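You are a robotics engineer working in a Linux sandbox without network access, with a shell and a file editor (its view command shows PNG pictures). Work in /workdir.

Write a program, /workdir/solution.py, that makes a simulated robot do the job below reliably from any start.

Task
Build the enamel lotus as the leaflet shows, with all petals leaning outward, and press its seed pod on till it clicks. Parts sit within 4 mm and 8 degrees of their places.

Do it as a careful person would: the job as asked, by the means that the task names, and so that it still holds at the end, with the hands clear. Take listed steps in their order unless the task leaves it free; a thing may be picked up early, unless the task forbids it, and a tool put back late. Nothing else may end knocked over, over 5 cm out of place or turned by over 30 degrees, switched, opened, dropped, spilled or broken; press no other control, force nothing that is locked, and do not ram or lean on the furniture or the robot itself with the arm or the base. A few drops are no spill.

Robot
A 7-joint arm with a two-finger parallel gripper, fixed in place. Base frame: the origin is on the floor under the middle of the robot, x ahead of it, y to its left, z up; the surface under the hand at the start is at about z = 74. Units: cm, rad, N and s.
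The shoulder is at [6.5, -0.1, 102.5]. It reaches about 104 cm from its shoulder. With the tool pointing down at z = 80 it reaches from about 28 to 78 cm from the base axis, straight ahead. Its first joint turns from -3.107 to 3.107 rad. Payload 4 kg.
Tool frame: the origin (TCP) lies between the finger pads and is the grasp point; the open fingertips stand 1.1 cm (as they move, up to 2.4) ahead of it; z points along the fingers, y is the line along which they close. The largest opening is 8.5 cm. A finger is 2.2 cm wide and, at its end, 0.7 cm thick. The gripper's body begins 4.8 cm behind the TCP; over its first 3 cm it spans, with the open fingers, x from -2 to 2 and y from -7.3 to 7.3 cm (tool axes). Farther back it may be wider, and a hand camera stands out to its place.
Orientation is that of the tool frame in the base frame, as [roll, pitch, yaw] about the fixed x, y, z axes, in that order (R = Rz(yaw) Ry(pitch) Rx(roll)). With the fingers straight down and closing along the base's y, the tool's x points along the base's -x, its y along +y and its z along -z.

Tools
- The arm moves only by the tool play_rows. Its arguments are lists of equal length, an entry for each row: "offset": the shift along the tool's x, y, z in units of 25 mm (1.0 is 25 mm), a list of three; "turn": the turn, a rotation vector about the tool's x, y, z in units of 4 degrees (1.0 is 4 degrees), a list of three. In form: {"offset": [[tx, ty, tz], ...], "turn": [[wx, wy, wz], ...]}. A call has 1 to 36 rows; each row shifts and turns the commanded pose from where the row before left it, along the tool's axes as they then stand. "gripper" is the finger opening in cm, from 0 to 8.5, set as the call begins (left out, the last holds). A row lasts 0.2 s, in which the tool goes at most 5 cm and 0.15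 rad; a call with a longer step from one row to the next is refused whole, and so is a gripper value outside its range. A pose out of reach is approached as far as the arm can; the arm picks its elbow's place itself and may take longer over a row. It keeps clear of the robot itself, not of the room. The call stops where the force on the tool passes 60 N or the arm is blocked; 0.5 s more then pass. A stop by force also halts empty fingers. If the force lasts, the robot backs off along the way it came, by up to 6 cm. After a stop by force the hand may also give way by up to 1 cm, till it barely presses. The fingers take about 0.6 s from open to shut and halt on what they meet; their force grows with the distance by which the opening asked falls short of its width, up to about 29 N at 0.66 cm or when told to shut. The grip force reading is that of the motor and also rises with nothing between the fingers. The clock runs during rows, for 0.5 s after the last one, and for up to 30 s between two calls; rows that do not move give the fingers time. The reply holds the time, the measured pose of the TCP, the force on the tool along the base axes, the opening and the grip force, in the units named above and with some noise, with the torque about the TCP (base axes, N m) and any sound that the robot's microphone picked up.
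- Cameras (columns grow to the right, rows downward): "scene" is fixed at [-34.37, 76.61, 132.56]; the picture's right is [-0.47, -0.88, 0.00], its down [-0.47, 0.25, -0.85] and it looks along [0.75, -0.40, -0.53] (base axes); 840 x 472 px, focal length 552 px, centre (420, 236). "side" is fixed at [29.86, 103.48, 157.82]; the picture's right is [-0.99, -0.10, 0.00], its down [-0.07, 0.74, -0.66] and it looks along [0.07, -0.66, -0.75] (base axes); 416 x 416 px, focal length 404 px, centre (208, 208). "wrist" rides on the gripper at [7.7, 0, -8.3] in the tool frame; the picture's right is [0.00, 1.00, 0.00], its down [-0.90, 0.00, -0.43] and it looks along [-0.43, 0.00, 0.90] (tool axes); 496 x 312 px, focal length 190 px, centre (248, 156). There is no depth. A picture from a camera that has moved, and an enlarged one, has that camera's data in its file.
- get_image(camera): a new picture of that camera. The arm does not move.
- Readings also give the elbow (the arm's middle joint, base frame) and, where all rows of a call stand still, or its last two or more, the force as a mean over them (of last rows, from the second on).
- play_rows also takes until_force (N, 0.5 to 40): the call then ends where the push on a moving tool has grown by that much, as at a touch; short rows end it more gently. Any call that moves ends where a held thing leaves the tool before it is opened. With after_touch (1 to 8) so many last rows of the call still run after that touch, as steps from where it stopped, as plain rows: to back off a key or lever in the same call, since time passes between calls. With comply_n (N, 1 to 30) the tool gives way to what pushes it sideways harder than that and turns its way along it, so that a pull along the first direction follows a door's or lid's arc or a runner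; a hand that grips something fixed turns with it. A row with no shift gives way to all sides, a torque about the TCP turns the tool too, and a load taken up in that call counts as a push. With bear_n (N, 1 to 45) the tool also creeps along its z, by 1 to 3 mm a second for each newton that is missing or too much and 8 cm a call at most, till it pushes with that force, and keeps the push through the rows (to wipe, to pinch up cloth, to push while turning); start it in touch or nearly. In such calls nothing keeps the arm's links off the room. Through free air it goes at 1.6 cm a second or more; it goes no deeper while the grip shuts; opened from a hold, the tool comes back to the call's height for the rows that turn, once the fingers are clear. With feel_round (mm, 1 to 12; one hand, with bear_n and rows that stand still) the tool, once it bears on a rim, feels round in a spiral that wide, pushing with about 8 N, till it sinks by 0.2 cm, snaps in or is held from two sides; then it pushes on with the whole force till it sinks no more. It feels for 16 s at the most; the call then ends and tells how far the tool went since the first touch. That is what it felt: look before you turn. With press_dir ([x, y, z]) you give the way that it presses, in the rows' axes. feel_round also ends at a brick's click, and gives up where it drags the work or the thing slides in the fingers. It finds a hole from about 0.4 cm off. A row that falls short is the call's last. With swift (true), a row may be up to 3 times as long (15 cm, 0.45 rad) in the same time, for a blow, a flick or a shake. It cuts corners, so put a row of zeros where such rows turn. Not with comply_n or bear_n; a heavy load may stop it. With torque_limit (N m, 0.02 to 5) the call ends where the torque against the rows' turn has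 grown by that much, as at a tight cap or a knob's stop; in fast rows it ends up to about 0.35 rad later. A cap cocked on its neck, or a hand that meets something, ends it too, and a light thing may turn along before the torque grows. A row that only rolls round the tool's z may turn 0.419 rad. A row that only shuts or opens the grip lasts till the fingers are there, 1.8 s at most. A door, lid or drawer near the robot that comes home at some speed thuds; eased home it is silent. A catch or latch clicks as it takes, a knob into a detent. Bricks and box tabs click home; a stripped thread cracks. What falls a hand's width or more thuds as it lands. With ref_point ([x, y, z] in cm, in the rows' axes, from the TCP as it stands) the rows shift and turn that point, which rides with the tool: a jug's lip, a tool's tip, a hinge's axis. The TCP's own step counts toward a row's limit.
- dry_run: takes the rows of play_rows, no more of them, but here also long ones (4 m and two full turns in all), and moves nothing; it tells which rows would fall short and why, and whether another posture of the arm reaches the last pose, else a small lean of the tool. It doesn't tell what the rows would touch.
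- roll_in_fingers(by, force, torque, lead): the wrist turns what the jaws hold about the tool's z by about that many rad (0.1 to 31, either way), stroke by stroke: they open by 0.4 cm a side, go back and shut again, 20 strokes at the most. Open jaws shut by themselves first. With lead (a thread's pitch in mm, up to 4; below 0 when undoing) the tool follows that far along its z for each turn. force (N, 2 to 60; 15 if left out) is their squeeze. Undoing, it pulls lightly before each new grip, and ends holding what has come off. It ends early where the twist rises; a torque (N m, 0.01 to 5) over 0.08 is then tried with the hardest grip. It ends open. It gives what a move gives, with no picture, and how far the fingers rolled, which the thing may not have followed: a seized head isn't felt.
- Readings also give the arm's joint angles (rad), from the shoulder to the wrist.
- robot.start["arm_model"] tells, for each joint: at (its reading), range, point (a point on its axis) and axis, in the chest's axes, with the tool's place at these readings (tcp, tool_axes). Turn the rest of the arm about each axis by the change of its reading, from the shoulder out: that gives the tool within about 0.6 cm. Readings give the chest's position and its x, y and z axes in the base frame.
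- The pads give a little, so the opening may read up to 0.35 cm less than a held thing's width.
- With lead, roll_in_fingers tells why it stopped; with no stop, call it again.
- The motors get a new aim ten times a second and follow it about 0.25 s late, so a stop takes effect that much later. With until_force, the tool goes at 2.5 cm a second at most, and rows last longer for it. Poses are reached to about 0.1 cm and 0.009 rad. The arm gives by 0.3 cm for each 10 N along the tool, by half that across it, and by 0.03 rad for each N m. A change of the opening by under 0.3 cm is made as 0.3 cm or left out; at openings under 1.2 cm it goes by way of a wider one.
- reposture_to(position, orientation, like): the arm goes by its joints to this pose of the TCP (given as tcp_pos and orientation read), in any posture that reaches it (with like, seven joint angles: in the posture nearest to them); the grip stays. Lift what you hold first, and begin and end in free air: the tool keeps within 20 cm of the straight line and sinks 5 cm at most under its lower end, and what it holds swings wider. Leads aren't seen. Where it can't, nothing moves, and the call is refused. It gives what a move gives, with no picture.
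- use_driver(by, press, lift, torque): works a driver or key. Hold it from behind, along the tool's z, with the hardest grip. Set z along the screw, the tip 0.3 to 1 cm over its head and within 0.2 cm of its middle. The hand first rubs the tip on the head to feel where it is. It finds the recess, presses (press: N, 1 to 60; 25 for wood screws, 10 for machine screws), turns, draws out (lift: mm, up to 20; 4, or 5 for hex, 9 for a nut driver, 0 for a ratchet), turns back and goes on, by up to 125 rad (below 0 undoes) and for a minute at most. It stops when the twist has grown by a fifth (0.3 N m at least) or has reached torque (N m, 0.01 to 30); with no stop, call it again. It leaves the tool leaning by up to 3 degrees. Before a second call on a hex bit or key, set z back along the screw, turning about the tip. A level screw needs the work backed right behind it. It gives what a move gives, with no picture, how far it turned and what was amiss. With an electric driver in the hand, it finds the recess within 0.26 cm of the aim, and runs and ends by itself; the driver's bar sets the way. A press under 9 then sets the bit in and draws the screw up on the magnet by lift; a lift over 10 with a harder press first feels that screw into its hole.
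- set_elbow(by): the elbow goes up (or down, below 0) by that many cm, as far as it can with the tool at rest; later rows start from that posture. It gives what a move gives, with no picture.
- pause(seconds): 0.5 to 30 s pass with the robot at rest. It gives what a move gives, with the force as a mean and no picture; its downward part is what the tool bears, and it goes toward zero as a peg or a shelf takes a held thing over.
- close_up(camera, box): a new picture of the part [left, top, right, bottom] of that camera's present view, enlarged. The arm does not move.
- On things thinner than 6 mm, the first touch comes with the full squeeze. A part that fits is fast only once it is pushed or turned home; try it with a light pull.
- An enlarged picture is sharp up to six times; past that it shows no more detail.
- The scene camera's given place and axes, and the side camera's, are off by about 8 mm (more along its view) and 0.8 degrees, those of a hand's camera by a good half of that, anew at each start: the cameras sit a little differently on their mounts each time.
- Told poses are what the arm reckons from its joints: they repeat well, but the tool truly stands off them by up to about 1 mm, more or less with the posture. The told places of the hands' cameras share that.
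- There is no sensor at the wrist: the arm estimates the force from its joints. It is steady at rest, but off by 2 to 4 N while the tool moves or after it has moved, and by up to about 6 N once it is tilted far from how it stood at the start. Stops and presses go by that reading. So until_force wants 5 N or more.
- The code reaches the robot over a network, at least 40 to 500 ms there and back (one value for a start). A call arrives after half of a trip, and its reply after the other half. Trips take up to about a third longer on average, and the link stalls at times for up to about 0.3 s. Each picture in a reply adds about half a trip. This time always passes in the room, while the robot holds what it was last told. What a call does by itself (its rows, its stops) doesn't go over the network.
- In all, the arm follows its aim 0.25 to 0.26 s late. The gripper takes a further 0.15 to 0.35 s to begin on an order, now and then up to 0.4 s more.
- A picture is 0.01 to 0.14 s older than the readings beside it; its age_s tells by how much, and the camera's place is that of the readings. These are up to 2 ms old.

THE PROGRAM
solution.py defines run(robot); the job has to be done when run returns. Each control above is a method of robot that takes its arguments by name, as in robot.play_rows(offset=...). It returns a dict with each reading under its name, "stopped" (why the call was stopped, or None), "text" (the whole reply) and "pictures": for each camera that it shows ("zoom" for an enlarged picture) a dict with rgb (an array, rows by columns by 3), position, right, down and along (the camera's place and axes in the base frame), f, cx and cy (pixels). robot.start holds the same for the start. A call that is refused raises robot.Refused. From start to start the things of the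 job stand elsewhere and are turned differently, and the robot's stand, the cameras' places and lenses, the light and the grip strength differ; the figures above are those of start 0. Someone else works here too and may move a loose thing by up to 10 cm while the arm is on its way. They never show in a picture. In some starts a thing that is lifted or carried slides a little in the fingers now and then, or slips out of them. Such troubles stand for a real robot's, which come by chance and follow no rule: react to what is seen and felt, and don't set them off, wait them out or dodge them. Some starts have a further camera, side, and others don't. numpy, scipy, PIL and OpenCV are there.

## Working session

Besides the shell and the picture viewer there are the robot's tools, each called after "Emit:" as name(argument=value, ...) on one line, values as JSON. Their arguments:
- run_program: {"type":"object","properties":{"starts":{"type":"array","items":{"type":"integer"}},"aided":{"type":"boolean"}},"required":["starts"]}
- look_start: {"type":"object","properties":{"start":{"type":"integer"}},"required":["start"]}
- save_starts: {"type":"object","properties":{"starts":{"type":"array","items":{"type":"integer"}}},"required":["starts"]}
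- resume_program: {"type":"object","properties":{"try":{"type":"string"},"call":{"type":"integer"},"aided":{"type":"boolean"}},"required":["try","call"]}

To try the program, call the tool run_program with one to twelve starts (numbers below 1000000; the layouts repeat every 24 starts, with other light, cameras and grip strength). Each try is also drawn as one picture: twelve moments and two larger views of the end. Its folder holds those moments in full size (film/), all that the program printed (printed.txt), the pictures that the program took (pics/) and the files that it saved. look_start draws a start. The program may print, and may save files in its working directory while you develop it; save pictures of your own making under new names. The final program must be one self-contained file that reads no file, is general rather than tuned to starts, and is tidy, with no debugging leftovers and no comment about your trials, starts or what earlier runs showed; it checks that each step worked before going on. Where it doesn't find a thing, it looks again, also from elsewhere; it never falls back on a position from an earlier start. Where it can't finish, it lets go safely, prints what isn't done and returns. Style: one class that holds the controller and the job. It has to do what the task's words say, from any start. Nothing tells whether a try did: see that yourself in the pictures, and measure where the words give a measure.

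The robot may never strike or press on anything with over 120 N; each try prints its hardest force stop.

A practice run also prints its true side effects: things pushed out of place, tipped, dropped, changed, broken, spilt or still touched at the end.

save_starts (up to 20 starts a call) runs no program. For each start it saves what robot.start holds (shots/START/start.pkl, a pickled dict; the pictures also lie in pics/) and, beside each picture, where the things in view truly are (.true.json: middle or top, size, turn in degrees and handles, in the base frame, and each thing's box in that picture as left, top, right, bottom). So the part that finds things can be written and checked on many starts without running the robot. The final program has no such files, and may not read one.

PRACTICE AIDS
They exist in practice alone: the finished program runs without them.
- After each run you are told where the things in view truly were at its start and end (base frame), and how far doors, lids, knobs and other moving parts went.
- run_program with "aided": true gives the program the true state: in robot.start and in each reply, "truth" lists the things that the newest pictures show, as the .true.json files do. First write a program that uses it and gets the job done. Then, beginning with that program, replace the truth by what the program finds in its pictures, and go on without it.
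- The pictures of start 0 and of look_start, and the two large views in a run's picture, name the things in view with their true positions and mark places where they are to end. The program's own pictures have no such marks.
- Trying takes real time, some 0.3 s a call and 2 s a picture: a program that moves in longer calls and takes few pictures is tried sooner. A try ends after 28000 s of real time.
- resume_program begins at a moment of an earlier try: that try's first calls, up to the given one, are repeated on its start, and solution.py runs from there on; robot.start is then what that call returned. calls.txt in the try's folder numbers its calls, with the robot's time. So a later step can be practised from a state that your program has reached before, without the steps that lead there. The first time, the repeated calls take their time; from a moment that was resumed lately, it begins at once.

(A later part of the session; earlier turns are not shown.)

```bash
cd /workdir && ls -la dev && wc -l dev/p?.py dev/c?.py && cat dev/mk.sh
```

```text
total 585280
drwxr-xr-x 2 agent agent      4096 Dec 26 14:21 .
drwxr-xr-x 9 agent agent      4096 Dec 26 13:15 ..
-rw-r--r-- 1 agent agent       256 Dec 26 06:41 D0.npy
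-rw-r--r-- 1 agent agent      4241 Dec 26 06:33 base.py
-rw-r--r-- 1 agent agent     16000 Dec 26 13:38 c1.py
-rw-r--r-- 1 agent agent     14944 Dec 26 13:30 c2.py
-rw-r--r-- 1 agent agent     10047 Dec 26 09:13 c2_old.txt
-rw-r--r-- 1 agent agent     24946 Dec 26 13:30 c3.py
-rw-r--r-- 1 agent agent     25511 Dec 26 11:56 c3_022.txt
-rw-r--r-- 1 agent agent     11013 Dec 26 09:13 c3_old.txt
-rw-r--r-- 1 agent agent      1936 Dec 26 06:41 cal.py
-rw-r--r-- 1 agent agent      7676 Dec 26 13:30 dbg.py
-rw-r--r-- 1 agent agent       910 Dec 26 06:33 e1.py
-rw-r--r-- 1 agent agent      1482 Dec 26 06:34 e2.py
-rw-r--r-- 1 agent agent      1647 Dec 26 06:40 e3.py
-rw-r--r-- 1 agent agent      3135 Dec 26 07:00 e4.py
-rw-r--r-- 1 agent agent       848 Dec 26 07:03 e5.py
-rw-r--r-- 1 agent agent       784 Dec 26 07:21 e6.py
-rw-r--r-- 1 agent agent       764 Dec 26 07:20 e7.py
-rw-r--r-- 1 agent agent       635 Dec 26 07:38 e8.py
-rw-r--r-- 1 agent agent       750 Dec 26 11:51 e9.py
-rw-r--r-- 1 agent agent       381 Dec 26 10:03 ed.py
-rw-r--r-- 1 agent agent       669 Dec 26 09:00 f1.py
-rw-r--r-- 1 agent agent      8980 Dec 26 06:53 fitmodel.py
-rw-r--r-- 1 agent agent      1629 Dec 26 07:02 fitpod.py
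-rw-r--r-- 1 agent agent       654 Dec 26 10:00 fv.py
-rw-r--r-- 1 agent agent      1451 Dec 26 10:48 ins.py
-rw-r--r-- 1 agent agent 563890977 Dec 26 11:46 ins_022.pkl
-rw-r--r-- 1 agent agent   1097341 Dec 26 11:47 ins_fits.pkl
-rw-r--r-- 1 agent agent       149 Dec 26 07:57 mk.sh
-rw-r--r-- 1 agent agent      1025 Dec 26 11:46 mkins.py
-rw-r--r-- 1 agent agent      3968 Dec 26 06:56 model_L.pkl
-rw-r--r-- 1 agent agent      3968 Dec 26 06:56 model_S.pkl
-rw-r--r-- 1 agent agent      1010 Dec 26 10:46 moved.py
-rw-r--r-- 1 agent agent      2182 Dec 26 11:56 off.py
-rw-r--r-- 1 agent agent       800 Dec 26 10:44 ov.py
-rw-r--r-- 1 agent agent      1156 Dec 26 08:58 ov2.py
-rw-r--r-- 1 agent agent      7546 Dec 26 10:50 p1.py
-rw-r--r-- 1 agent agent      7304 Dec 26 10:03 p2.py
-rw-r--r-- 1 agent agent     17814 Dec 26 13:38 p3.py
-rw-r--r-- 1 agent agent      8337 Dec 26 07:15 p3_old.py
-rw-r--r-- 1 agent agent      6068 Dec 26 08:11 p4.py
-rw-r--r-- 1 agent agent     10194 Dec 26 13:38 p5.py
-rw-r--r-- 1 agent agent      4320 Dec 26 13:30 p6.py
-rw-r--r-- 1 agent agent     41440 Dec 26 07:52 parts.pkl
-rw-r--r-- 1 agent agent        88 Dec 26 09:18 podfirst.py
-rw-r--r-- 1 agent agent  33616137 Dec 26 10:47 podviews.pkl
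-rw-r--r-- 1 agent agent       682 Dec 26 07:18 sh.py
-rw-r--r-- 1 agent agent      1214 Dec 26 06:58 shapes.txt
-rw-r--r-- 1 agent agent       495 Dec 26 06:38 show.py
-rw-r--r-- 1 agent agent      1205 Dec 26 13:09 slips.py
-rw-r--r-- 1 agent agent    112905 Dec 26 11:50 solution_022.txt
-rw-r--r-- 1 agent agent      2237 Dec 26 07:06 t1.py
-rw-r--r-- 1 agent agent       989 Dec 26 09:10 t10.py
-rw-r--r-- 1 agent agent      1094 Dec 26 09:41 t11.py
-rw-r--r-- 1 agent agent       533 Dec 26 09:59 t12.py
-rw-r--r-- 1 agent agent       875 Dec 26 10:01 t13.py
-rw-r--r-- 1 agent agent      2087 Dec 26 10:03 t14.py
-rw-r--r-- 1 agent agent       625 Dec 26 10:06 t15.py
-rw-r--r-- 1 agent agent       541 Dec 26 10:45 t16.py
-rw-r--r-- 1 agent agent      1109 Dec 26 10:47 t17.py
-rw-r--r-- 1 agent agent       840 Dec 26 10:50 t18.py
-rw-r--r-- 1 agent agent       768 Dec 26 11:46 t19.py
-rw-r--r-- 1 agent agent      1240 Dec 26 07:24 t2.py
-rw-r--r-- 1 agent agent      1856 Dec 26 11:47 t20.py
-rw-r--r-- 1 agent agent       663 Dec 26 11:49 t21.py
-rw-r--r-- 1 agent agent     67099 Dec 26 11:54 t22.pkl
-rw-r--r-- 1 agent agent      2146 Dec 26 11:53 t22.py
-rw-r--r-- 1 agent agent       423 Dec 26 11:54 t23.py
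-rw-r--r-- 1 agent agent       610 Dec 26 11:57 t24.py
-rw-r--r-- 1 agent agent       725 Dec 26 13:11 t25.py
-rw-r--r-- 1 agent agent      1703 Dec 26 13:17 t26.py
-rw-r--r-- 1 agent agent      1395 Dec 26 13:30 t27.py
-rw-r--r-- 1 agent agent       754 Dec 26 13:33 t28.py
-rw-r--r-- 1 agent agent      1538 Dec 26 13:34 t29.py
-rw-r--r-- 1 agent agent      1603 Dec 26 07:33 t3.py
-rw-r--r-- 1 agent agent      1227 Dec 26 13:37 t30.py
-rw-r--r-- 1 agent agent      1349 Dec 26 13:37 t31.py
-rw-r--r-- 1 agent agent      1115 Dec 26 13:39 t32.py
-rw-r--r-- 1 agent agent      1107 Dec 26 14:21 t33.py
-rw-r--r-- 1 agent agent       531 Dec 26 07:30 t4.py
-rw-r--r-- 1 agent agent      1311 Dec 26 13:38 t5.py
-rw-r--r-- 1 agent agent      1207 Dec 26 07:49 t6.py
-rw-r--r-- 1 agent agent      1934 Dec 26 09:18 t7.py
-rw-r--r-- 1 agent agent       818 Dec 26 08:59 t8.py
-rw-r--r-- 1 agent agent      1471 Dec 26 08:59 t9.py
   191 dev/p1.py
   158 dev/p2.py
   356 dev/p3.py
   125 dev/p4.py
   194 dev/p5.py
    78 dev/p6.py
   299 dev/c1.py
   256 dev/c2.py
   489 dev/c3.py
  2146 total
cat dev/p1.py dev/p2.py dev/p3.py $(ls dev/p4.py dev/p5.py dev/p6.py 2>/dev/null) dev/c1.py $(ls dev/c2.py dev/c3.py 2>/dev/null) "$@" > solution.py
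```

```bash
cd /workdir && cat dev/p1.py dev/p2.py
```

```text
"""Builds the enamel lotus: five large petals, five small petals, then the seed pod.

All lengths are in cm. Poses are 4 x 4 matrices in the base frame unless said otherwise.
"""
from functools import lru_cache
from itertools import product
from types import SimpleNamespace as Record

import cv2
import numpy as np
from scipy.interpolate import CubicSpline
from scipy.ndimage import gaussian_filter1d
from scipy.optimize import least_squares
from scipy.spatial import cKDTree
from scipy.spatial.transform import Rotation

rad = np.radians
UP = np.array([0.0, 0.0, 1.0])


# ---------------------------------------------------------------- geometry

def unit(v):
    v = np.asarray(v, float)
    return v / np.maximum(np.linalg.norm(v, axis=-1, keepdims=True), 1e-12)


def rot(vector):
    return cv2.Rodrigues(np.asarray(vector, float))[0]


def rot_vector(R):
    return Rotation.from_matrix(R).as_rotvec()


def pose(R=np.eye(3), p=(0, 0, 0)):
    T = np.eye(4)
    T[:3, :3], T[:3, 3] = R, p
    return T


def flat_pose(p, yaw):
    return pose(rot([0, 0, yaw]), p)


def inverse(T):
    return pose(T[:3, :3].T, -T[:3, :3].T @ T[:3, 3])


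def apply(T, points):
    return np.asarray(points) @ T[:3, :3].T + T[:3, 3]


def shifted(T, by):
    return pose(T[:3, :3], T[:3, 3] + by)


def angle_between(a, b):
    return float(np.arccos(np.clip(unit(a) @ unit(b), -1, 1)))


def turn_between(A, B):
    return float(np.linalg.norm(rot_vector(A[:3, :3].T @ B[:3, :3])))


def heading(v):
    return float(np.arctan2(v[1], v[0]))


def level(angle):
    return np.array([np.cos(angle), np.sin(angle), 0.0])


def grid(*axes):
    return np.stack(np.meshgrid(*axes, indexing="ij"), -1).reshape(-1, len(axes))


def box_points(low, high, step):
    return grid(*[np.linspace(a, b, int(np.ceil((b - a) / step)) + 1) for a, b in zip(low, high)])


# ---------------------------------------------------------------- the parts

# A petal's frame sits under its collar, z up the tab, x the way the blade leans. Its rim, middle
# zone and yellow heart are each given along the blade: (from, to, half widths, heights).
PETAL_SHAPES = {
    "large": dict(lean=46.4, borders=[
        (0.550, 6.917,
         [0.701, 1.211, 1.661, 2.049, 2.360, 2.568, 2.654, 2.599, 2.407, 2.078, 1.640, 1.085, 0.325],
         [-0.030, -0.055, -0.005, 0.090, 0.199, 0.291, 0.341, 0.338, 0.277, 0.182, 0.091, 0.041, 0.068]),
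        (1.285, 5.070,
         [0.805, 1.043, 1.232, 1.333, 1.330, 1.216, 0.989, 0.644, 0.151],
         [-0.071, -0.075, -0.091, -0.116, -0.147, -0.180, -0.212, -0.240, -0.260]),
        (0.600, 2.826,
         [0.470, 0.539, 0.660, 0.707, 0.641, 0.472, 0.189],
         [0.049, -0.023, -0.091, -0.155, -0.215, -0.272, -0.324]),
    ]),
    "small": dict(lean=22.7, borders=[
        (0.550, 6.585,
         [0.617, 0.967, 1.326, 1.632, 1.873, 2.041, 2.107, 2.066, 1.916, 1.653, 1.308, 0.876, 0.275],
         [-0.006, -0.066, -0.058, -0.005, 0.069, 0.140, 0.190, 0.215, 0.215, 0.204, 0.206, 0.242, 0.335]),
        (1.220, 4.866,
         [0.653, 0.845, 0.994, 1.073, 1.075, 0.985, 0.800, 0.523, 0.108],
         [-0.029, -0.047, -0.065, -0.079, -0.090, -0.095, -0.092, -0.081, -0.059]),
        (0.600, 2.682,
         [0.363, 0.401, 0.516, 0.561, 0.508, 0.385, 0.171],
         [0.071, 0.010, -0.046, -0.096, -0.140, -0.179, -0.212]),
    ]),
}
# The pod's frame sits under its ferrule, z toward the seeds. Its profile lists (z, radius).
POD_PROFILE = np.array([(0, 0), (0, 1.1), (1.28, 1.08), (2.65, 1.585), (4.26, 1.585), (4.42, 1.53),
                        (4.56, 1.2), (4.56, 0)])
SEEDS = 4.54 * UP + np.array([0 * UP] + [0.945 * level(a) for a in rad(np.arange(0, 360, 60))])
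SEED_RADIUS = 0.245
# The tab and the collar, as rectangles (half x, half y, z) from below.
TAB_RINGS = ((0.13, 0.38, -1.42), (0.25, 0.5, -1.19), (0.25, 0.5, 0.0))
COLLAR_RINGS = ((0.39, 0.67, 0.02), (0.39, 0.67, 0.39))
RIM_RADIUS, RIM_FOOT, BLADE_THICKNESS = 0.132, 0.88, 0.2
TAB_LENGTH = 1.4
TAB_END = -TAB_LENGTH * UP
TABLE_HEIGHT = 74.0
NAMES = {"large": "large petal", "small": "small petal", "pod": "seed pod"}
WANTED = {"large": 5, "small": 5, "pod": 1}
PLATE_HEIGHT, PLATE_RADIUS, PEG_HEIGHT = 7.8, 5.71, 1.3
SLOT_RING = {"large": (4.6, 0.0), "small": (2.7, rad(36))}
FELT_HEIGHT, RACK_HEIGHT, BOARD_HALF = 0.9, 2.5, 12.0
RACKS = [((-10.5, -9.65), (10.5, -7.35)), ((-10.5, 0.35), (2.0, 2.65))]
RACK_SLOTS = [(-8.6, -8.5), (0.0, -8.5), (8.6, -8.5), (-8.6, 1.5), (0.0, 1.5)]


def petal_model(lean, borders):
    """The painted borders of a petal, the points of its body and the place to hold it."""
    s, c = np.sin(rad(lean)), np.cos(rad(lean))
    blade = pose(np.array([[s, 0, -c], [0, 1, 0], [c, 0, s]]), [0.025, 0, 0.35])
    curves = []
    for (first, last, widths, heights), count in zip(borders, (44, 26, 14)):
        u = np.linspace(first, last, count)
        spline = CubicSpline(np.linspace(first, last, len(widths)), np.c_[widths, heights])
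        curves.append(np.c_[u, spline(u)])

    def terms(p):
        u, v = p[:, 0], p[:, 1] ** 2
        return np.c_[u ** 0, u, u ** 2, u ** 3, v, v * u, v * u ** 2]

    known = np.vstack(curves)
    surface = np.linalg.lstsq(terms(known), known[:, 2], rcond=None)[0]
    rows = []
    for zone, curve in enumerate(curves):
        for side in (1, -1):
            p = curve * [1, side, 1]
            along = unit(np.gradient(p, axis=0))
            slope = [(terms(p + d) - terms(p)) @ surface / 0.01 for d in 0.01 * np.eye(3)[:2]]
            out = side * unit(np.cross(np.c_[-slope[0], -slope[1], np.ones(len(p))], along))
            rows.append((p, along, out, side * np.cross(along, out), np.full(len(p), zone)))
    p, along, out, face, zone = (np.concatenate(column) for column in zip(*rows))
    rim = curves[0]
    inside = grid(np.arange(0.2, rim[-1, 0], 0.35), np.arange(-2.8, 2.81, 0.35), [0.0])
    inside = inside[np.abs(inside[:, 1]) < np.interp(inside[:, 0], rim[:, 0], rim[:, 1]) - 0.15]
    inside[:, 2] = terms(inside) @ surface - 0.08
    stem = np.vstack([box_points((-0.15, -0.4, -1.3), (0.15, 0.4, 0), 0.4),
                      box_points((-0.3, -0.58, 0.1), (0.3, 0.58, 0.32), 0.4)])
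    widest = rim[rim[:, 1].argmax()]
    R = blade[:3, :3]
    return Record(
        points=apply(blade, p), along=along @ R.T, out=out @ R.T, face=face @ R.T, zone=zone,
        body=np.vstack([apply(blade, p[zone == 0][::2]), apply(blade, inside), stem]),
        waist=apply(blade, widest * [1, 0, 1]), width=2 * widest[1], blade=blade,
        heart=apply(blade, [1.75, 0, -0.15]), middle=apply(blade, [3.4, 0, -0.25]))


def pod_model():
    rings = [(z, np.interp(z, *POD_PROFILE[1:-1].T)) for z in np.linspace(0, POD_PROFILE[-1, 0], 12)]
    body = [r * level(a) + z * UP for z, r in rings + [(4.56, 0.6)] for a in rad(np.arange(0, 360, 18))]
    return Record(body=np.array(body), waist=3.45 * UP, width=2 * POD_PROFILE[:, 1].max(), middle=2.6 * UP)


PETALS = {kind: petal_model(**shape) for kind, shape in PETAL_SHAPES.items()}
MODELS = {**PETALS, "pod": pod_model()}


def slot_poses(kind):
    """Where petals of this kind sit, in the frame of the stand's plate."""
    radius, first = SLOT_RING[kind]
    return [flat_pose(radius * level(a), a) for a in first + rad(72) * np.arange(5)]


# A petal leans out by its slot's play.
SAG = pose(rot([0, 0.055, 0]), [0.06, 0, 0.02])
# Where each part comes to rest on the plate, in the leaflet's order.
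SEATS = {(kind, k): slot @ SAG for kind in PETALS for k, slot in enumerate(slot_poses(kind))}
SEATS["pod", 0] = pose()


# ---------------------------------------------------------------- the hand and the arm

WRIST_BACK, UPPER_ARM, FOREARM = 30.95, 42.08, 31.43
WIDE_OPEN, BACK_OFF = 8.5, 6.0
SHOULDER_TURN = 2.0  # Farther round, the upper arm comes to the robot's own mast.

# The wrist camera's nominal place in the tool frame.
WRIST_CAMERA = pose(rot([0, -0.4444, 0]) @ rot([0, 0, np.pi / 2]), [7.668, 0, -8.29])


def fingertip(opening):
    """How far the fingertips stand ahead of the TCP."""
    return np.sqrt(5.75 ** 2 - (opening / 2 - 0.57) ** 2) - 3.3


@lru_cache(maxsize=None)
def hand_boxes(opening, shut):
    """Boxes round the hand, in the tool frame, as it closes from `opening` to `shut`.

    The two pads come first, then the rest of the fingers and the palm, then what lies behind.
    """
    inner, outer = shut / 2, opening / 2
    tip, back = fingertip(shut), fingertip(opening)
    boxes = []

    def box(x, y, z):
        low, high = np.sort([x, y, z], axis=1).T
        boxes.append((pose(p=(low + high) / 2), (high - low) / 2))

    def link(a, b, half_width):
        along = unit([0, *np.subtract(b, a)])
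        frame = pose(np.c_[[1, 0, 0], np.cross(along, [1, 0, 0]), along], [0, *np.add(a, b) / 2])
        boxes.append((frame, np.array([half_width, 0.65, np.linalg.norm(np.subtract(b, a)) / 2 + 0.5])))

    for s in (1, -1):
        box((-1.1, 1.1), (s * inner, s * (outer + 0.72)), (back - 3.75, tip))
    for s in (1, -1):
        box((-0.8, 0.8), (s * (outer + 0.6), s * (outer + 1.35)), (back - 3.75, tip - 0.65))
    for s in (1, -1):
        box((-1.45, 1.45), (s * (inner + 0.1), s * (outer + 1.6)), (back - 5.3, tip - 3.6))
    for s in (1, -1):
        link((s * (outer + 2.7), back - 5.0), (s * (5.8 + 0.1 * opening), -6.6 - 0.28 * opening), 1.5)
        link((s * (outer + 0.8), back - 4.6), (s * 1.3, -7.7), 1.95)
    box((-1.9, 1.9), (-4.3, 4.3), (-10.5, -5.0))
    box((-3.9, 3.9), (-3.9, 3.9), (-17, -10.3))
    box((-4.6, 4.6), (-4.6, 4.6), (-26, -17))
    box((-5, 5), (-5, 5), (-36, -26))
    box((-5.5, -3), (-1.8, 1.8), (-12.4, -8.5))
    box((3.5, 10.4), (-1.6, 1.6), (-13, -8.3))
    box((3, 8.2), (-4.6, 4.6), (-17.2, -13.8))
    frames, halves = (np.array(column) for column in zip(*boxes))
    corners = np.vstack([apply(f, grid(*[(-1, 1)] * 3) * h) for f, h in boxes])
    return Record(axes=frames[:, :3, :3], centres=frames[:, None, :3, 3], halves=halves[:, None], corners=corners)


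@lru_cache(maxsize=None)
def finger_boxes(opening, shut):
    """The same for the fingers' ends alone."""
    hand = hand_boxes(opening, shut)
    return Record(axes=hand.axes[:6], centres=hand.centres[:6], halves=hand.halves[:6], corners=hand.corners[:48])


def box_distances(hand, points):
    """Distance of each point (tool frame) from each of the hand's boxes; below 0 inside."""
    beyond = np.abs((points - hand.centres) @ hand.axes) - hand.halves
    return np.linalg.norm(np.maximum(beyond, 0), axis=2) + np.minimum(beyond.max(2), 0)


def behind_fingers(hand, eye, points):
    """Which points (tool frame) the fingers or the palm hide from the eye."""
    axes, centres, halves = hand.axes[:11], hand.centres[:11], hand.halves[:11]
    start, way = (eye - centres) @ axes, (points - eye) @ axes + 1e-9
    first, second = (-halves - start) / way, (halves - start) / way
    enter, leave = np.minimum(first, second).max(2), np.maximum(first, second).min(2)
    return ((enter < leave) & (enter < 0.98) & (leave > 0)).any(0)


def tool_pose(reading):
    return pose(Rotation.from_euler("xyz", reading["orientation"]).as_matrix(), reading["tcp_pos"])


def arm_chain(start):
    model = start["arm_model"]
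    chest = pose(np.array(start["chest axes"]).T, start["chest position"])
    tool = pose(Rotation.from_matrix(np.array(model["tool_axes"]).T).as_matrix(), model["tcp"])
    points = apply(chest, model["point"])
    limits = np.array(model["range"])
    limits[0] = limits[0].clip(-SHOULDER_TURN, SHOULDER_TURN)
    return Record(at=np.array(model["at"]), limits=limits, points=points, tool=chest @ tool,
                  axes=unit(model["axis"]) @ chest[:3, :3].T, shoulder=np.r_[points[0, :2], points[1, 2]])


def forward(chain, q):
    """The tool's pose, and the joints' points and axes, at these joint angles."""
    R, shift, points, axes = np.eye(3), np.zeros(3), [], []
    for point, axis, angle in zip(chain.points, chain.axes, q - chain.at):
        points.append(R @ point + shift)
        axes.append(R @ axis)
        R = R @ rot(axis * angle)
        shift = points[-1] - R @ point
    return pose(R, shift) @ chain.tool, np.array(points), np.array(axes)


def solve_arm(chain, T, q, margin=0.06):
    """Joint angles near `q` that reach the pose, or None."""
    low, high = chain.limits.T + [[margin], [-margin]]
    q = np.clip(q, low, high)
    for _ in range(40):
        reached, points, axes = forward(chain, q)
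        error = np.r_[T[:3, 3] - reached[:3, 3], 30 * rot_vector(T[:3, :3] @ reached[:3, :3].T)]
        if np.linalg.norm(error) < 0.05:
            return q
        J = np.vstack([np.cross(axes, reached[:3, 3] - points).T, 30 * axes.T])
        for _ in range(2):
            step = J.T @ np.linalg.solve(J @ J.T + 2 * np.eye(6), error)
            J[:, ((q <= low) & (step < 0)) | ((q >= high) & (step > 0))] = 0
        q = np.clip(q + step * min(1, 0.3 / np.abs(step).max()), low, high)
    return None


def plain_posture(chain, T):
    """Rough joint angles for a pose with the elbow on top, or None where it is out of reach."""
    wrist = T[:3, 3] - WRIST_BACK * T[:3, 2] - chain.shoulder
    out, distance = np.hypot(*wrist[:2]), np.linalg.norm(wrist)
    if out < 20 or not 28 < distance < 72:
        return None
    elbow = np.arccos((distance ** 2 - UPPER_ARM ** 2 - FOREARM ** 2) / (2 * UPPER_ARM * FOREARM))
    lean = np.arctan2(out, wrist[2]) - np.arctan2(FOREARM * np.sin(elbow), UPPER_ARM + FOREARM * np.cos(elbow))
    R = (rot([0, 0, heading(wrist)]) @ rot([0, lean + elbow, 0])).T @ T[:3, :3]
    bend = np.arccos(np.clip(R[2, 2], -1, 1))
    if bend > 1.85:
        return None
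    side = 1 if R[0, 2] > -0.25 * abs(R[1, 2]) else -1
    twist = -heading(side * R[:, 2]) * min(1, bend / 0.7)
    R = (rot([0, 0, -twist]) @ rot([0, side * bend, 0])).T @ R
    return np.array([heading(wrist), lean, 0, elbow, twist, side * bend, -heading(-R[:, 0])])


def posture_along(chain, path):
    """Joint angles at the first pose of a path from which the arm can follow all of it, or None."""
    q = plain_posture(chain, path[-1])
    for T in path[::-1]:
        q = None if q is None else solve_arm(chain, T, q, margin=0.22)
    return None if q is None or abs(q[2]) > 0.9 else q


def looking_pose(target, distance, side, slant, spin, above=0.28):
    """The tool's pose that puts the camera `distance` from the target.

    The camera stands toward the heading `side`, `slant` off the vertical. The picture's down points
    toward the heading `spin`, and the target shows `above` (rad) over its middle, clear of the fingers.
    """
    along = -np.sin(slant) * level(side) - np.cos(slant) * UP
    right = unit(np.cross(level(spin), along))
    camera = pose(np.c_[right, np.cross(along, right), along] @ rot([-above, 0, 0]), target - distance * along)
    return camera @ inverse(WRIST_CAMERA)
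```

```bash
cd /workdir && cat dev/p6.py dev/c2.py
```

```text
# ---------------------------------------------------------------- planning holds and places

REST_PITCH = {"large": rad(51.5), "small": rad(71), "pod": rad(78)}
# Ways to let a part go on the table: pitch and roll from its rest (degrees), and the gap under it.
RELEASES = ((0, 0, 0.05), (0, 0, 0.7), (0, 25, 0.3), (0, -25, 0.3), (30, 0, 0.1), (-25, 0, 0.1),
            (60, 0, 0.1), (-45, 0, 0.1), (0, 60, 0.3), (0, -60, 0.3), (80, 0, 0.1))
BODY_RADIUS, PAD_HALF, JAW_GAP, RELEASE_GAP = 0.1, 1.1, 0.9, 0.5
DRAG_LENGTH, DRAG_TURN, LEAST_EASE, PATIENCE = 3.5, 0.7, -0.5, 40
NUDGES = ((0, 0), (0, 0), (0.16, 0), (-0.16, 0), (0, 0.14), (0, -0.14), (0.34, 0), (-0.34, 0))
DETOUR = {"stand": 0.0, "rack": 0.45, "end": 0.45, "table": 0.9}


def outline_points(low, high, z):
    points = box_points((*low, z), (*high, z), 0.3)
    return points[(np.isclose(points[:, :2], low) | np.isclose(points[:, :2], high)).any(1)]


BOARD_POINTS = np.vstack([outline_points((-BOARD_HALF,) * 2, (BOARD_HALF,) * 2, FELT_HEIGHT - BODY_RADIUS)]
                         + [outline_points(low, high, RACK_HEIGHT - BODY_RADIUS) for low, high in RACKS])
STAND_POINTS = np.array([5.9 * level(a) - z * UP for a in rad(np.arange(0, 360, 6)) for z in np.arange(0.1, 7.5)]
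                        + [0.3 * level(a) + z * UP for a in rad(np.arange(0, 360, 60)) for z in (0.4, 0.8, 1.2)])


@lru_cache(maxsize=None)
def laid_down(kind):
    """Poses over the origin in which a part may be let go, each with a cost.

    From all but the last, which is a petal's rest on its face, it comes to lie face up.
    """
    m, rest = MODELS[kind], REST_PITCH[kind]
    ways = [(pitch, roll, drop, 0.2 * drop + 0.01 * (abs(pitch) + abs(roll))) for pitch, roll, drop in RELEASES
            if kind != "pod" or (roll == 0 and abs(pitch) <= 30)]
    spins = rad(np.arange(0, 360, 30)) if kind == "pod" else [0.0]
    found = []
    for (pitch, roll, drop, cost), spin in product(ways + [(175, 0, 0.1, 2.2)] * (kind in PETALS), spins):
        R = rot([rad(roll), 0, 0]) @ rot([0, rest + rad(pitch), 0]) @ rot([0, 0, spin])
        lowest = (m.body @ R.T)[:, 2].min() - BODY_RADIUS * (kind != "pod")
        found.append((pose(R, -R @ m.middle * [1, 1, 0] + (drop - lowest) * UP), cost))
    return found


def in_plain_view(kind, grip, shut):
    """Whether the camera can measure a part held like this: a petal not by its collar, nor edge on."""
    if kind == "pod":
        return True
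    sight = unit(WRIST_CAMERA[:3, 3] - apply(grip, PETALS[kind].middle))
    return shut > 2.2 and abs(sight @ grip[:3, :3] @ PETALS[kind].blade[:3, 2]) > 0.4


@lru_cache(maxsize=None)
def holds(kind):
    """The ways to hold a part, with the fingertips level with the two places that they are to press."""
    m = MODELS[kind]
    if kind == "pod":
        families = [(m.waist, m.width, UP, range(0, 121, 10), range(-180, 180, 10), (0,), 0.0),
                    (m.waist - 0.6 * UP, m.width, UP, range(130, 181, 10), range(-180, 180, 10), (0,), 0.0)]
    else:
        flat = round(np.degrees(REST_PITCH[kind]), -1)
        families = [(m.waist, m.width, m.blade[:3, 0], range(-180, 180, 10), (0, 7, -7, 15, -15, 25, -25), (0, 0.45, -0.45, 0.75), 0.0),
                    (0.2 * UP, 1.36, m.blade[:3, 0], flat + np.arange(-180, 180, 15), (0, 12, -12, 25, -25), (0.8, -0.8), 0.25)]
    found = []
    for centre, width, axis, pitches, rolls, offsets, cost in families:
        for pitch, roll, offset in grid(rad(pitches), rad(rolls), offsets):
            R = rot(axis * roll) @ rot([0, np.pi - pitch, 0])
            across = R[:, 1] if kind == "pod" else np.array([0.0, 1.0, 0.0])
            contacts = (np.outer([0.5, -0.5], width * across) @ R) + [offset, 0, 0]
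            found.append(Record(R=R, tips=centre - offset * R[:, 0], contacts=contacts, width=width, pitch=pitch,
                                cost=cost + (0 if kind == "pod" else 0.6 * abs(roll)),
                                wings=m.body[np.abs(m.body[:, 1]) > width / 2 + 0.2]))
    return found


def firmness(contacts, depth):
    """How well the pads cover the places that they press, with the fingertips `depth` beyond them."""
    inside = min((depth - contacts[:, 2]).min(), (PAD_HALF + 0.2 - np.abs(contacts[:, 0])).min())
    return min(inside, 0.5 + 0.5 * (inside - 0.5), 0.75)

    # ------------------------------------------------------------ planning

    def floor(self, points, margin=0.0):
        """The height of the table, board, rack or plate under each point; `margin` widens the last three."""
        heights = np.full(len(points), self.table)
        for board in self.boards:
            local = apply(inverse(board), points)
            on_felt = np.abs(local[:, :2]).max(1) < BOARD_HALF + margin
            heights += np.where(in_rack(local, margin), RACK_HEIGHT, FELT_HEIGHT * on_felt)
        return heights + PLATE_HEIGHT * (self.from_stand(points) < PLATE_RADIUS + margin)

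    def from_stand(self, points):
        return np.linalg.norm(points[..., :2] - self.plate[:2, 3], axis=-1)

    def rack_slots(self, board):
        return [board @ flat_pose((x, y, RACK_HEIGHT), side * np.pi / 2) for x, y in RACK_SLOTS for side in (1, -1)]

    def settle(self, part, way=UP):
        """Shifts a part's measured pose along `way` till it rests on what is under it."""
        body, origin = body_points([part]), part.pose[:3, 3]
        slots = [T[:3, 3] for board in self.boards for T in self.rack_slots(board)]
        slot = min(slots, key=lambda p: np.linalg.norm(p - origin))
        if np.linalg.norm(slot - origin) < 0.8 and part.pose[2, 2] > 0.95:
            rise = slot[2] - origin[2]
        else:
            skin = BODY_RADIUS * (part.kind != "pod")
            rise = np.clip(0, *((self.floor(body, margin) - body[:, 2]).max() + skin for margin in (-0.4, 0.2)))
        if -0.55 < rise < 0.8:
            part.pose = shifted(part.pose, rise * way / max(way[2], 0.5))

    def seated_parts(self, but=None):
        return [Record(kind=key[0], pose=self.plate @ SEATS[key]) for key in sorted(self.flower) if key != but]

    def other_points(self, skip=None):
        return body_points([part for part in self.parts if part is not skip] + self.seated_parts())

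    def obstacles(self, near, radius, skip=None):
        """Points on the parts, the boards and the stand round a place."""
        points = np.vstack([self.other_points(skip), apply(self.plate, STAND_POINTS),
                            *(apply(board, BOARD_POINTS) for board in self.boards)])
        return points[np.linalg.norm(points - near, axis=1) < radius]

    def gaps(self, T, hand, points):
        """How far the hand's boxes stay from the points, and how far its corners stay over the floor."""
        corners, local = apply(T, hand.corners), apply(inverse(T), points)
        local = local[((local > hand.corners.min(0) - 1) & (local < hand.corners.max(0) + 1)).all(1)]
        apart = box_distances(hand, local).min(1, initial=1.0) - BODY_RADIUS
        return apart, (corners[:, 2] - self.floor(corners)).reshape(-1, 8).min(1)

    def hand_gap(self, T, hand, points):
        """The least room that the fingers have; below 0 too where the rest of the hand has under 0.5 cm."""
        gaps = np.minimum(*self.gaps(T, hand, points))
        return min(gaps[:4].min(), gaps[4:].min() - 0.5, self.room_clearance(apply(T, hand.corners)) - 2)

    def grasps(self, part, near=None):
        """The ways in which the fingers get at a part, best first; with `near`, those like that tool pose."""
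        points = self.obstacles(middle(part), 9, part)
        found = []
        for hold in holds(part.kind):
            R = part.pose[:3, :3] @ hold.R
            tilt = angle_between(R[:, 2], -UP)
            if tilt > 1.0 or abs(R[2, 1]) > 0.55 or (near is not None and min(
                    angle_between(R[:, 2], near[:3, 2]) + angle_between(sign * R[:, 1], near[:3, 1])
                    for sign in (1, -1)) > 0.4):
                continue
            shut = round(2 * hold.contacts[0, 1], 1)
            hand = finger_boxes(round(shut + JAW_GAP, 1), shut)
            level_with = pose(R, apply(part.pose, hold.tips) - fingertip(shut) * R[:, 2])
            corners = apply(level_with, hand.corners)
            depth = min(1.3, (corners[:, 2] - self.floor(corners) - 0.06).min() / -R[2, 2])
            around = np.vstack([points, apply(part.pose, hold.wings)])
            while firmness(hold.contacts, depth) > 0.15:
                T = shifted(level_with, depth * R[:, 2])
                apart = self.gaps(T, hand, around)[0].min()
                if apart > 0.03:
                    worth = firmness(hold.contacts, depth) - hold.cost - 0.12 * tilt ** 2 + 0.5 * min(apart - 0.3, 0)
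                    for turned in (T, T @ flat_pose((0, 0, 0), np.pi)):
                        if near is not None and turn_between(turned, near) > 1:
                            continue
                        doubt = sum(0.4 * (turn_between(turned, bad) < 0.3) for bad in self.failed_grasps
                                    if np.linalg.norm(bad[:3, 3] - T[:3, 3]) < 1.5)
                        found.append(Record(part=part, tool=turned, shut=shut, worth=worth - doubt,
                                            grip=inverse(turned) @ part.pose))
                    if depth < 0.75 or part.kind == "large":
                        break
                    depth = 0.65
                depth -= 0.15
        return sorted(found, key=lambda grasp: -grasp.worth)

    def grasp_posture(self, grasp):
        """The posture from which the arm can carry out a grasp, or None."""
        T = grasp.tool
        if plain_posture(self.chain, T) is None:
            return None
        hand = hand_boxes(round(grasp.shut + JAW_GAP, 1), grasp.shut)
        points = self.obstacles(T[:3, 3], 45, grasp.part)[::2]
        back = shifted(T, -BACK_OFF * T[:3, 2])
        path = [self.raised(back, 6), back, T, shifted(T, 3 * UP)]
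        if min(self.hand_gap(step, hand, points) for step in path + [self.raised(T, 10)]) < 0:
            return None
        return posture_along(self.chain, path)

    def goals(self, kind, came_to, skip=None):
        """The free places where a part of this kind may go, each with a cost.

        They are on the stand, in a rack, on the table, or, for the pod, on its end on the table.
        Those like the place that it last came to cost more, by varying amounts, so that no try repeats itself.
        """
        spins, body, goals = rad(np.arange(0, 360, 15)), MODELS[kind].body, []

        def add(on, key, poses, costs):
            out = np.linalg.norm(poses[0][:2, 3] - self.chain.shoulder[:2])
            detour = DETOUR[on] + (on != "stand") * 0.01 * max(0, abs(out - 55) - 7)
            points = self.obstacles(poses[0][:3, 3], 48, skip)
            costs = detour + np.array(costs) + (on == came_to) * self.random.uniform(0.8, 1.5, len(poses))
            goals.extend(Record(kind=kind, on=on, key=key, pose=T, points=points, cost=cost)
                         for T, cost in zip(poses, costs))

        if kind == "pod":
            add("stand", (kind, 0), [self.plate @ flat_pose((0, 0, 0), spin) for spin in spins], 0 * spins)
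        else:
            for k, slot in enumerate(slot_poses(kind)):
                if (kind, k) not in self.flower:
                    add("stand", (kind, k), [self.plate @ slot], [0])
            loose = cKDTree(self.other_points(skip))
            for k, board in enumerate(self.boards):
                for T in self.rack_slots(board):
                    if min(loose.query(apply(T, body) + rise * UP)[0].min() for rise in (0, 3)) > 1.5:
                        add("rack", k, [T], [0])
        for spot, cramped in self.free_spots(skip):
            inward = heading(self.chain.shoulder - spot)
            for T, cost in laid_down(kind):
                add("table", None, [flat_pose(spot, inward + spin) @ T for spin in spins[::2]],
                    cost + cramped + 0.1 * np.abs(np.abs(spins[::2] - np.pi) - 2.0))
            if kind == "pod":
                add("end", None, [flat_pose(spot, spin) for spin in spins], cramped + 0 * spins)
        return goals

    def free_spots(self, skip=None):
        """A few level places within easy reach, each with a cost for the room that it lacks round it."""
        spots = apply(self.top.frame, grid(np.arange(self.top.ends[0] + 16, self.top.ends[1] - 16, 1.0),
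                                           np.arange(10, 44, 1.0), [0.0]))
        spots[:, 2] = self.floor(spots)
        points = self.obstacles(spots.mean(0), 200, skip)
        room = [cKDTree(points[points[:, 2] > self.table + height, :2]).query(spots[:, :2])[0] + spare
                for height, spare in ((0, 2.0 * (spots[:, 2] > self.table)), (FELT_HEIGHT, 0))]
        room = np.min([*room, leaflet_distance(self.leaflet, spots) - 8, self.from_stand(spots) - 12], axis=0)
        room[spots[:, 2] > self.table + FELT_HEIGHT + 0.1] = 0
        out = np.linalg.norm(spots[:, :2] - self.chain.shoulder[:2], axis=1)
        worth = np.minimum(room, 7) - 0.1 * np.abs(out - 55) - 0.3 * np.maximum(0, out - 70)
        worth -= 0.15 * np.maximum(0, 20 - self.from_edge(spots))
        found = []
        while len(found) < 3 and (not found or worth.max() > 2):
            k = worth.argmax()
            found.append((spots[k], 0.5 * max(0, 6 - room[k])))
            worth[np.linalg.norm(spots - spots[k], axis=1) < 12] = 0
        return found

    def placing(self, grip, shut, goal, least):
        """What it is worth to put a part held like this at a goal, and the posture for it; None if under `least`."""
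        T = goal.pose @ inverse(grip)
        tilt = angle_between(T[:3, 2], -UP)
        worth = -goal.cost - 0.12 * tilt ** 2
        if goal.on in ("stand", "rack"):
            steepness = unit((T @ WRIST_CAMERA)[:3, 3] - goal.pose[:3, 3])[2]
            worth -= 0.6 * ramp(steepness, 0.7, 0.45)
            if steepness < 0.45 or (goal.kind == "pod" and tilt > 0.2) or not in_plain_view(goal.kind, grip, shut):
                return None
        if worth <= least or tilt > 1.25 or plain_posture(self.chain, T) is None:
            return None
        hand = hand_boxes(round(shut + RELEASE_GAP, 1), shut)
        gap = self.hand_gap(T, hand, goal.points)
        if gap > -0.05:
            gap = min(gap, *(self.hand_gap(shifted(T, rise * UP), hand, goal.points) for rise in (1.2, 3, 7)))
        worth += 0.0 if goal.on == "table" else 1.5 * min(gap - 0.25, 0)
        if gap < (-0.05 if goal.on == "stand" else 0.03) or worth <= least:
            return None
        posture = posture_along(self.chain, [self.raised(T, 10), shifted(T, 3 * UP), T])
        return None if posture is None else Record(goal=goal, worth=worth, posture=posture)

    def best_placing(self, grip, shut, goals, least=-9.0):
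        best = None
        for goal in sorted(goals, key=lambda goal: goal.cost):
            if -goal.cost <= least:
                break
            best = self.placing(grip, shut, goal, least) or best
            least = best.worth if best else least
        return best

    def covered(self, part):
        """Whether another part lies in the way up."""
        others = self.other_points(part)
        body = body_points([part])
        return len(others) and min(cKDTree(others).query(body + rise * UP)[0].min() for rise in (0.8, 1.5, 2.5, 4)) < 0.25

    def plan(self, parts, near=None):
        """The best grasp of one of these parts, with a place to take it to; or None."""
        best = None
        for part in parts:
            goals = self.goals(part.kind, part.came_to, part)
            hindrance = 1.5 * self.covered(part)
            for grasp in self.grasps(part, near):
                least = (best.worth if best else -9.0) + 0.01 - grasp.worth + hindrance
                if least >= 0:
                    break
                posture = self.grasp_posture(grasp)
                placing = None if posture is None else self.best_placing(grasp.grip, grasp.shut, goals, least)
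                if placing:
                    best = Record(grasp=grasp, posture=posture, goal=placing.goal, ease=grasp.worth - hindrance,
                                  worth=grasp.worth + placing.worth - hindrance)
        return best

    def strain(self, part):
        """How far beyond easy reach the wrist lies for a grasp of a part, with the hand leaning along it."""
        along = unit(part.pose[:3, 2] * [1, 1, 0] if part.kind == "pod" else np.cross(part.pose[:3, 1], UP))
        wrists = [middle(part) + WRIST_BACK * (np.cos(tilt) * UP + np.sin(tilt) * along) for tilt in (-0.6, 0, 0.6)]
        return max(0, np.linalg.norm(wrists - self.chain.shoulder, axis=1).min() - 66)

    def plan_drag(self, part):
        """How the shut fingertips can draw and turn a part into the open, and into reach; or None."""
        body, spot = body_points([part]), middle(part)
        if self.from_stand(spot) < 11 and spot[2] > self.plate[2, 3]:
            return None
        spot[2] = body[np.linalg.norm(body[:, :2] - spot[:2], axis=1) < 1.3, 2].max() + BODY_RADIUS
        points = self.obstacles(spot, 40, part)
        beside = cKDTree(points[points[:, 2] > body[:, 2].min() + 0.2, :2])
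        inward = self.chain.shoulder - spot
        far = np.clip(np.linalg.norm(inward[:2]) - 60, -10, 15) / 7
        inward = heading(inward)

        def motion(way, turn, share=1.0):
            return flat_pose(spot + share * DRAG_LENGTH * way, share * turn) @ pose(p=-spot)

        def worth(way, turn):
            steps = [apply(motion(way, turn, share), body) for share in (0.2, 0.5, 1.0)]
            room = sum(min(beside.query(step[:, :2])[0].min(), 2.5) for step in steps)
            blocked = sum(np.mean(self.floor(step) > step[:, 2] + 0.1) for step in steps)
            cramped = max(0, 12 - self.room_clearance(steps[-1])) + max(0, 8 - self.from_edge(steps[-1]).min())
            tried = sum(max(0, way @ old) ** 4 for place, old in self.drags if np.linalg.norm(place - spot) < 1.5)
            strain = self.strain(Record(kind=part.kind, pose=motion(way, turn) @ part.pose))
            return (room - 30 * blocked - 0.5 * cramped - 3 * tried - strain - 1.5 * abs(turn)
                    + far * way @ level(inward))

        choices = product(map(level, rad(np.arange(0, 360, 15))), (0, DRAG_TURN, -DRAG_TURN))
        sides = (0, 0.8, -0.8, 1.6, -1.6)
        for (way, turn), tilt, side, spin in product(sorted(choices, key=lambda choice: -worth(*choice))[:3],
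                                                     (0, 0.25, 0.5, 0.75), sides, sides):
            R = rot(tilt * level(inward + side + np.pi / 2)) @ rot([0, 0, inward + spin]) @ rot([0, np.pi, 0])
            T = pose(R, spot - fingertip(0.0) * R[:, 2])
            path = [self.raised(T, 12), shifted(T, BACK_OFF * UP), T, motion(way, turn) @ T]
            if min(self.hand_gap(step, hand_boxes(0.0, 0.0), points) for step in path) > -0.15:
                posture = posture_along(self.chain, path)
                if posture is not None:
                    return Record(part=part, spot=spot, tool=T, posture=posture, way=way, motion=motion(way, turn))
        return None
```

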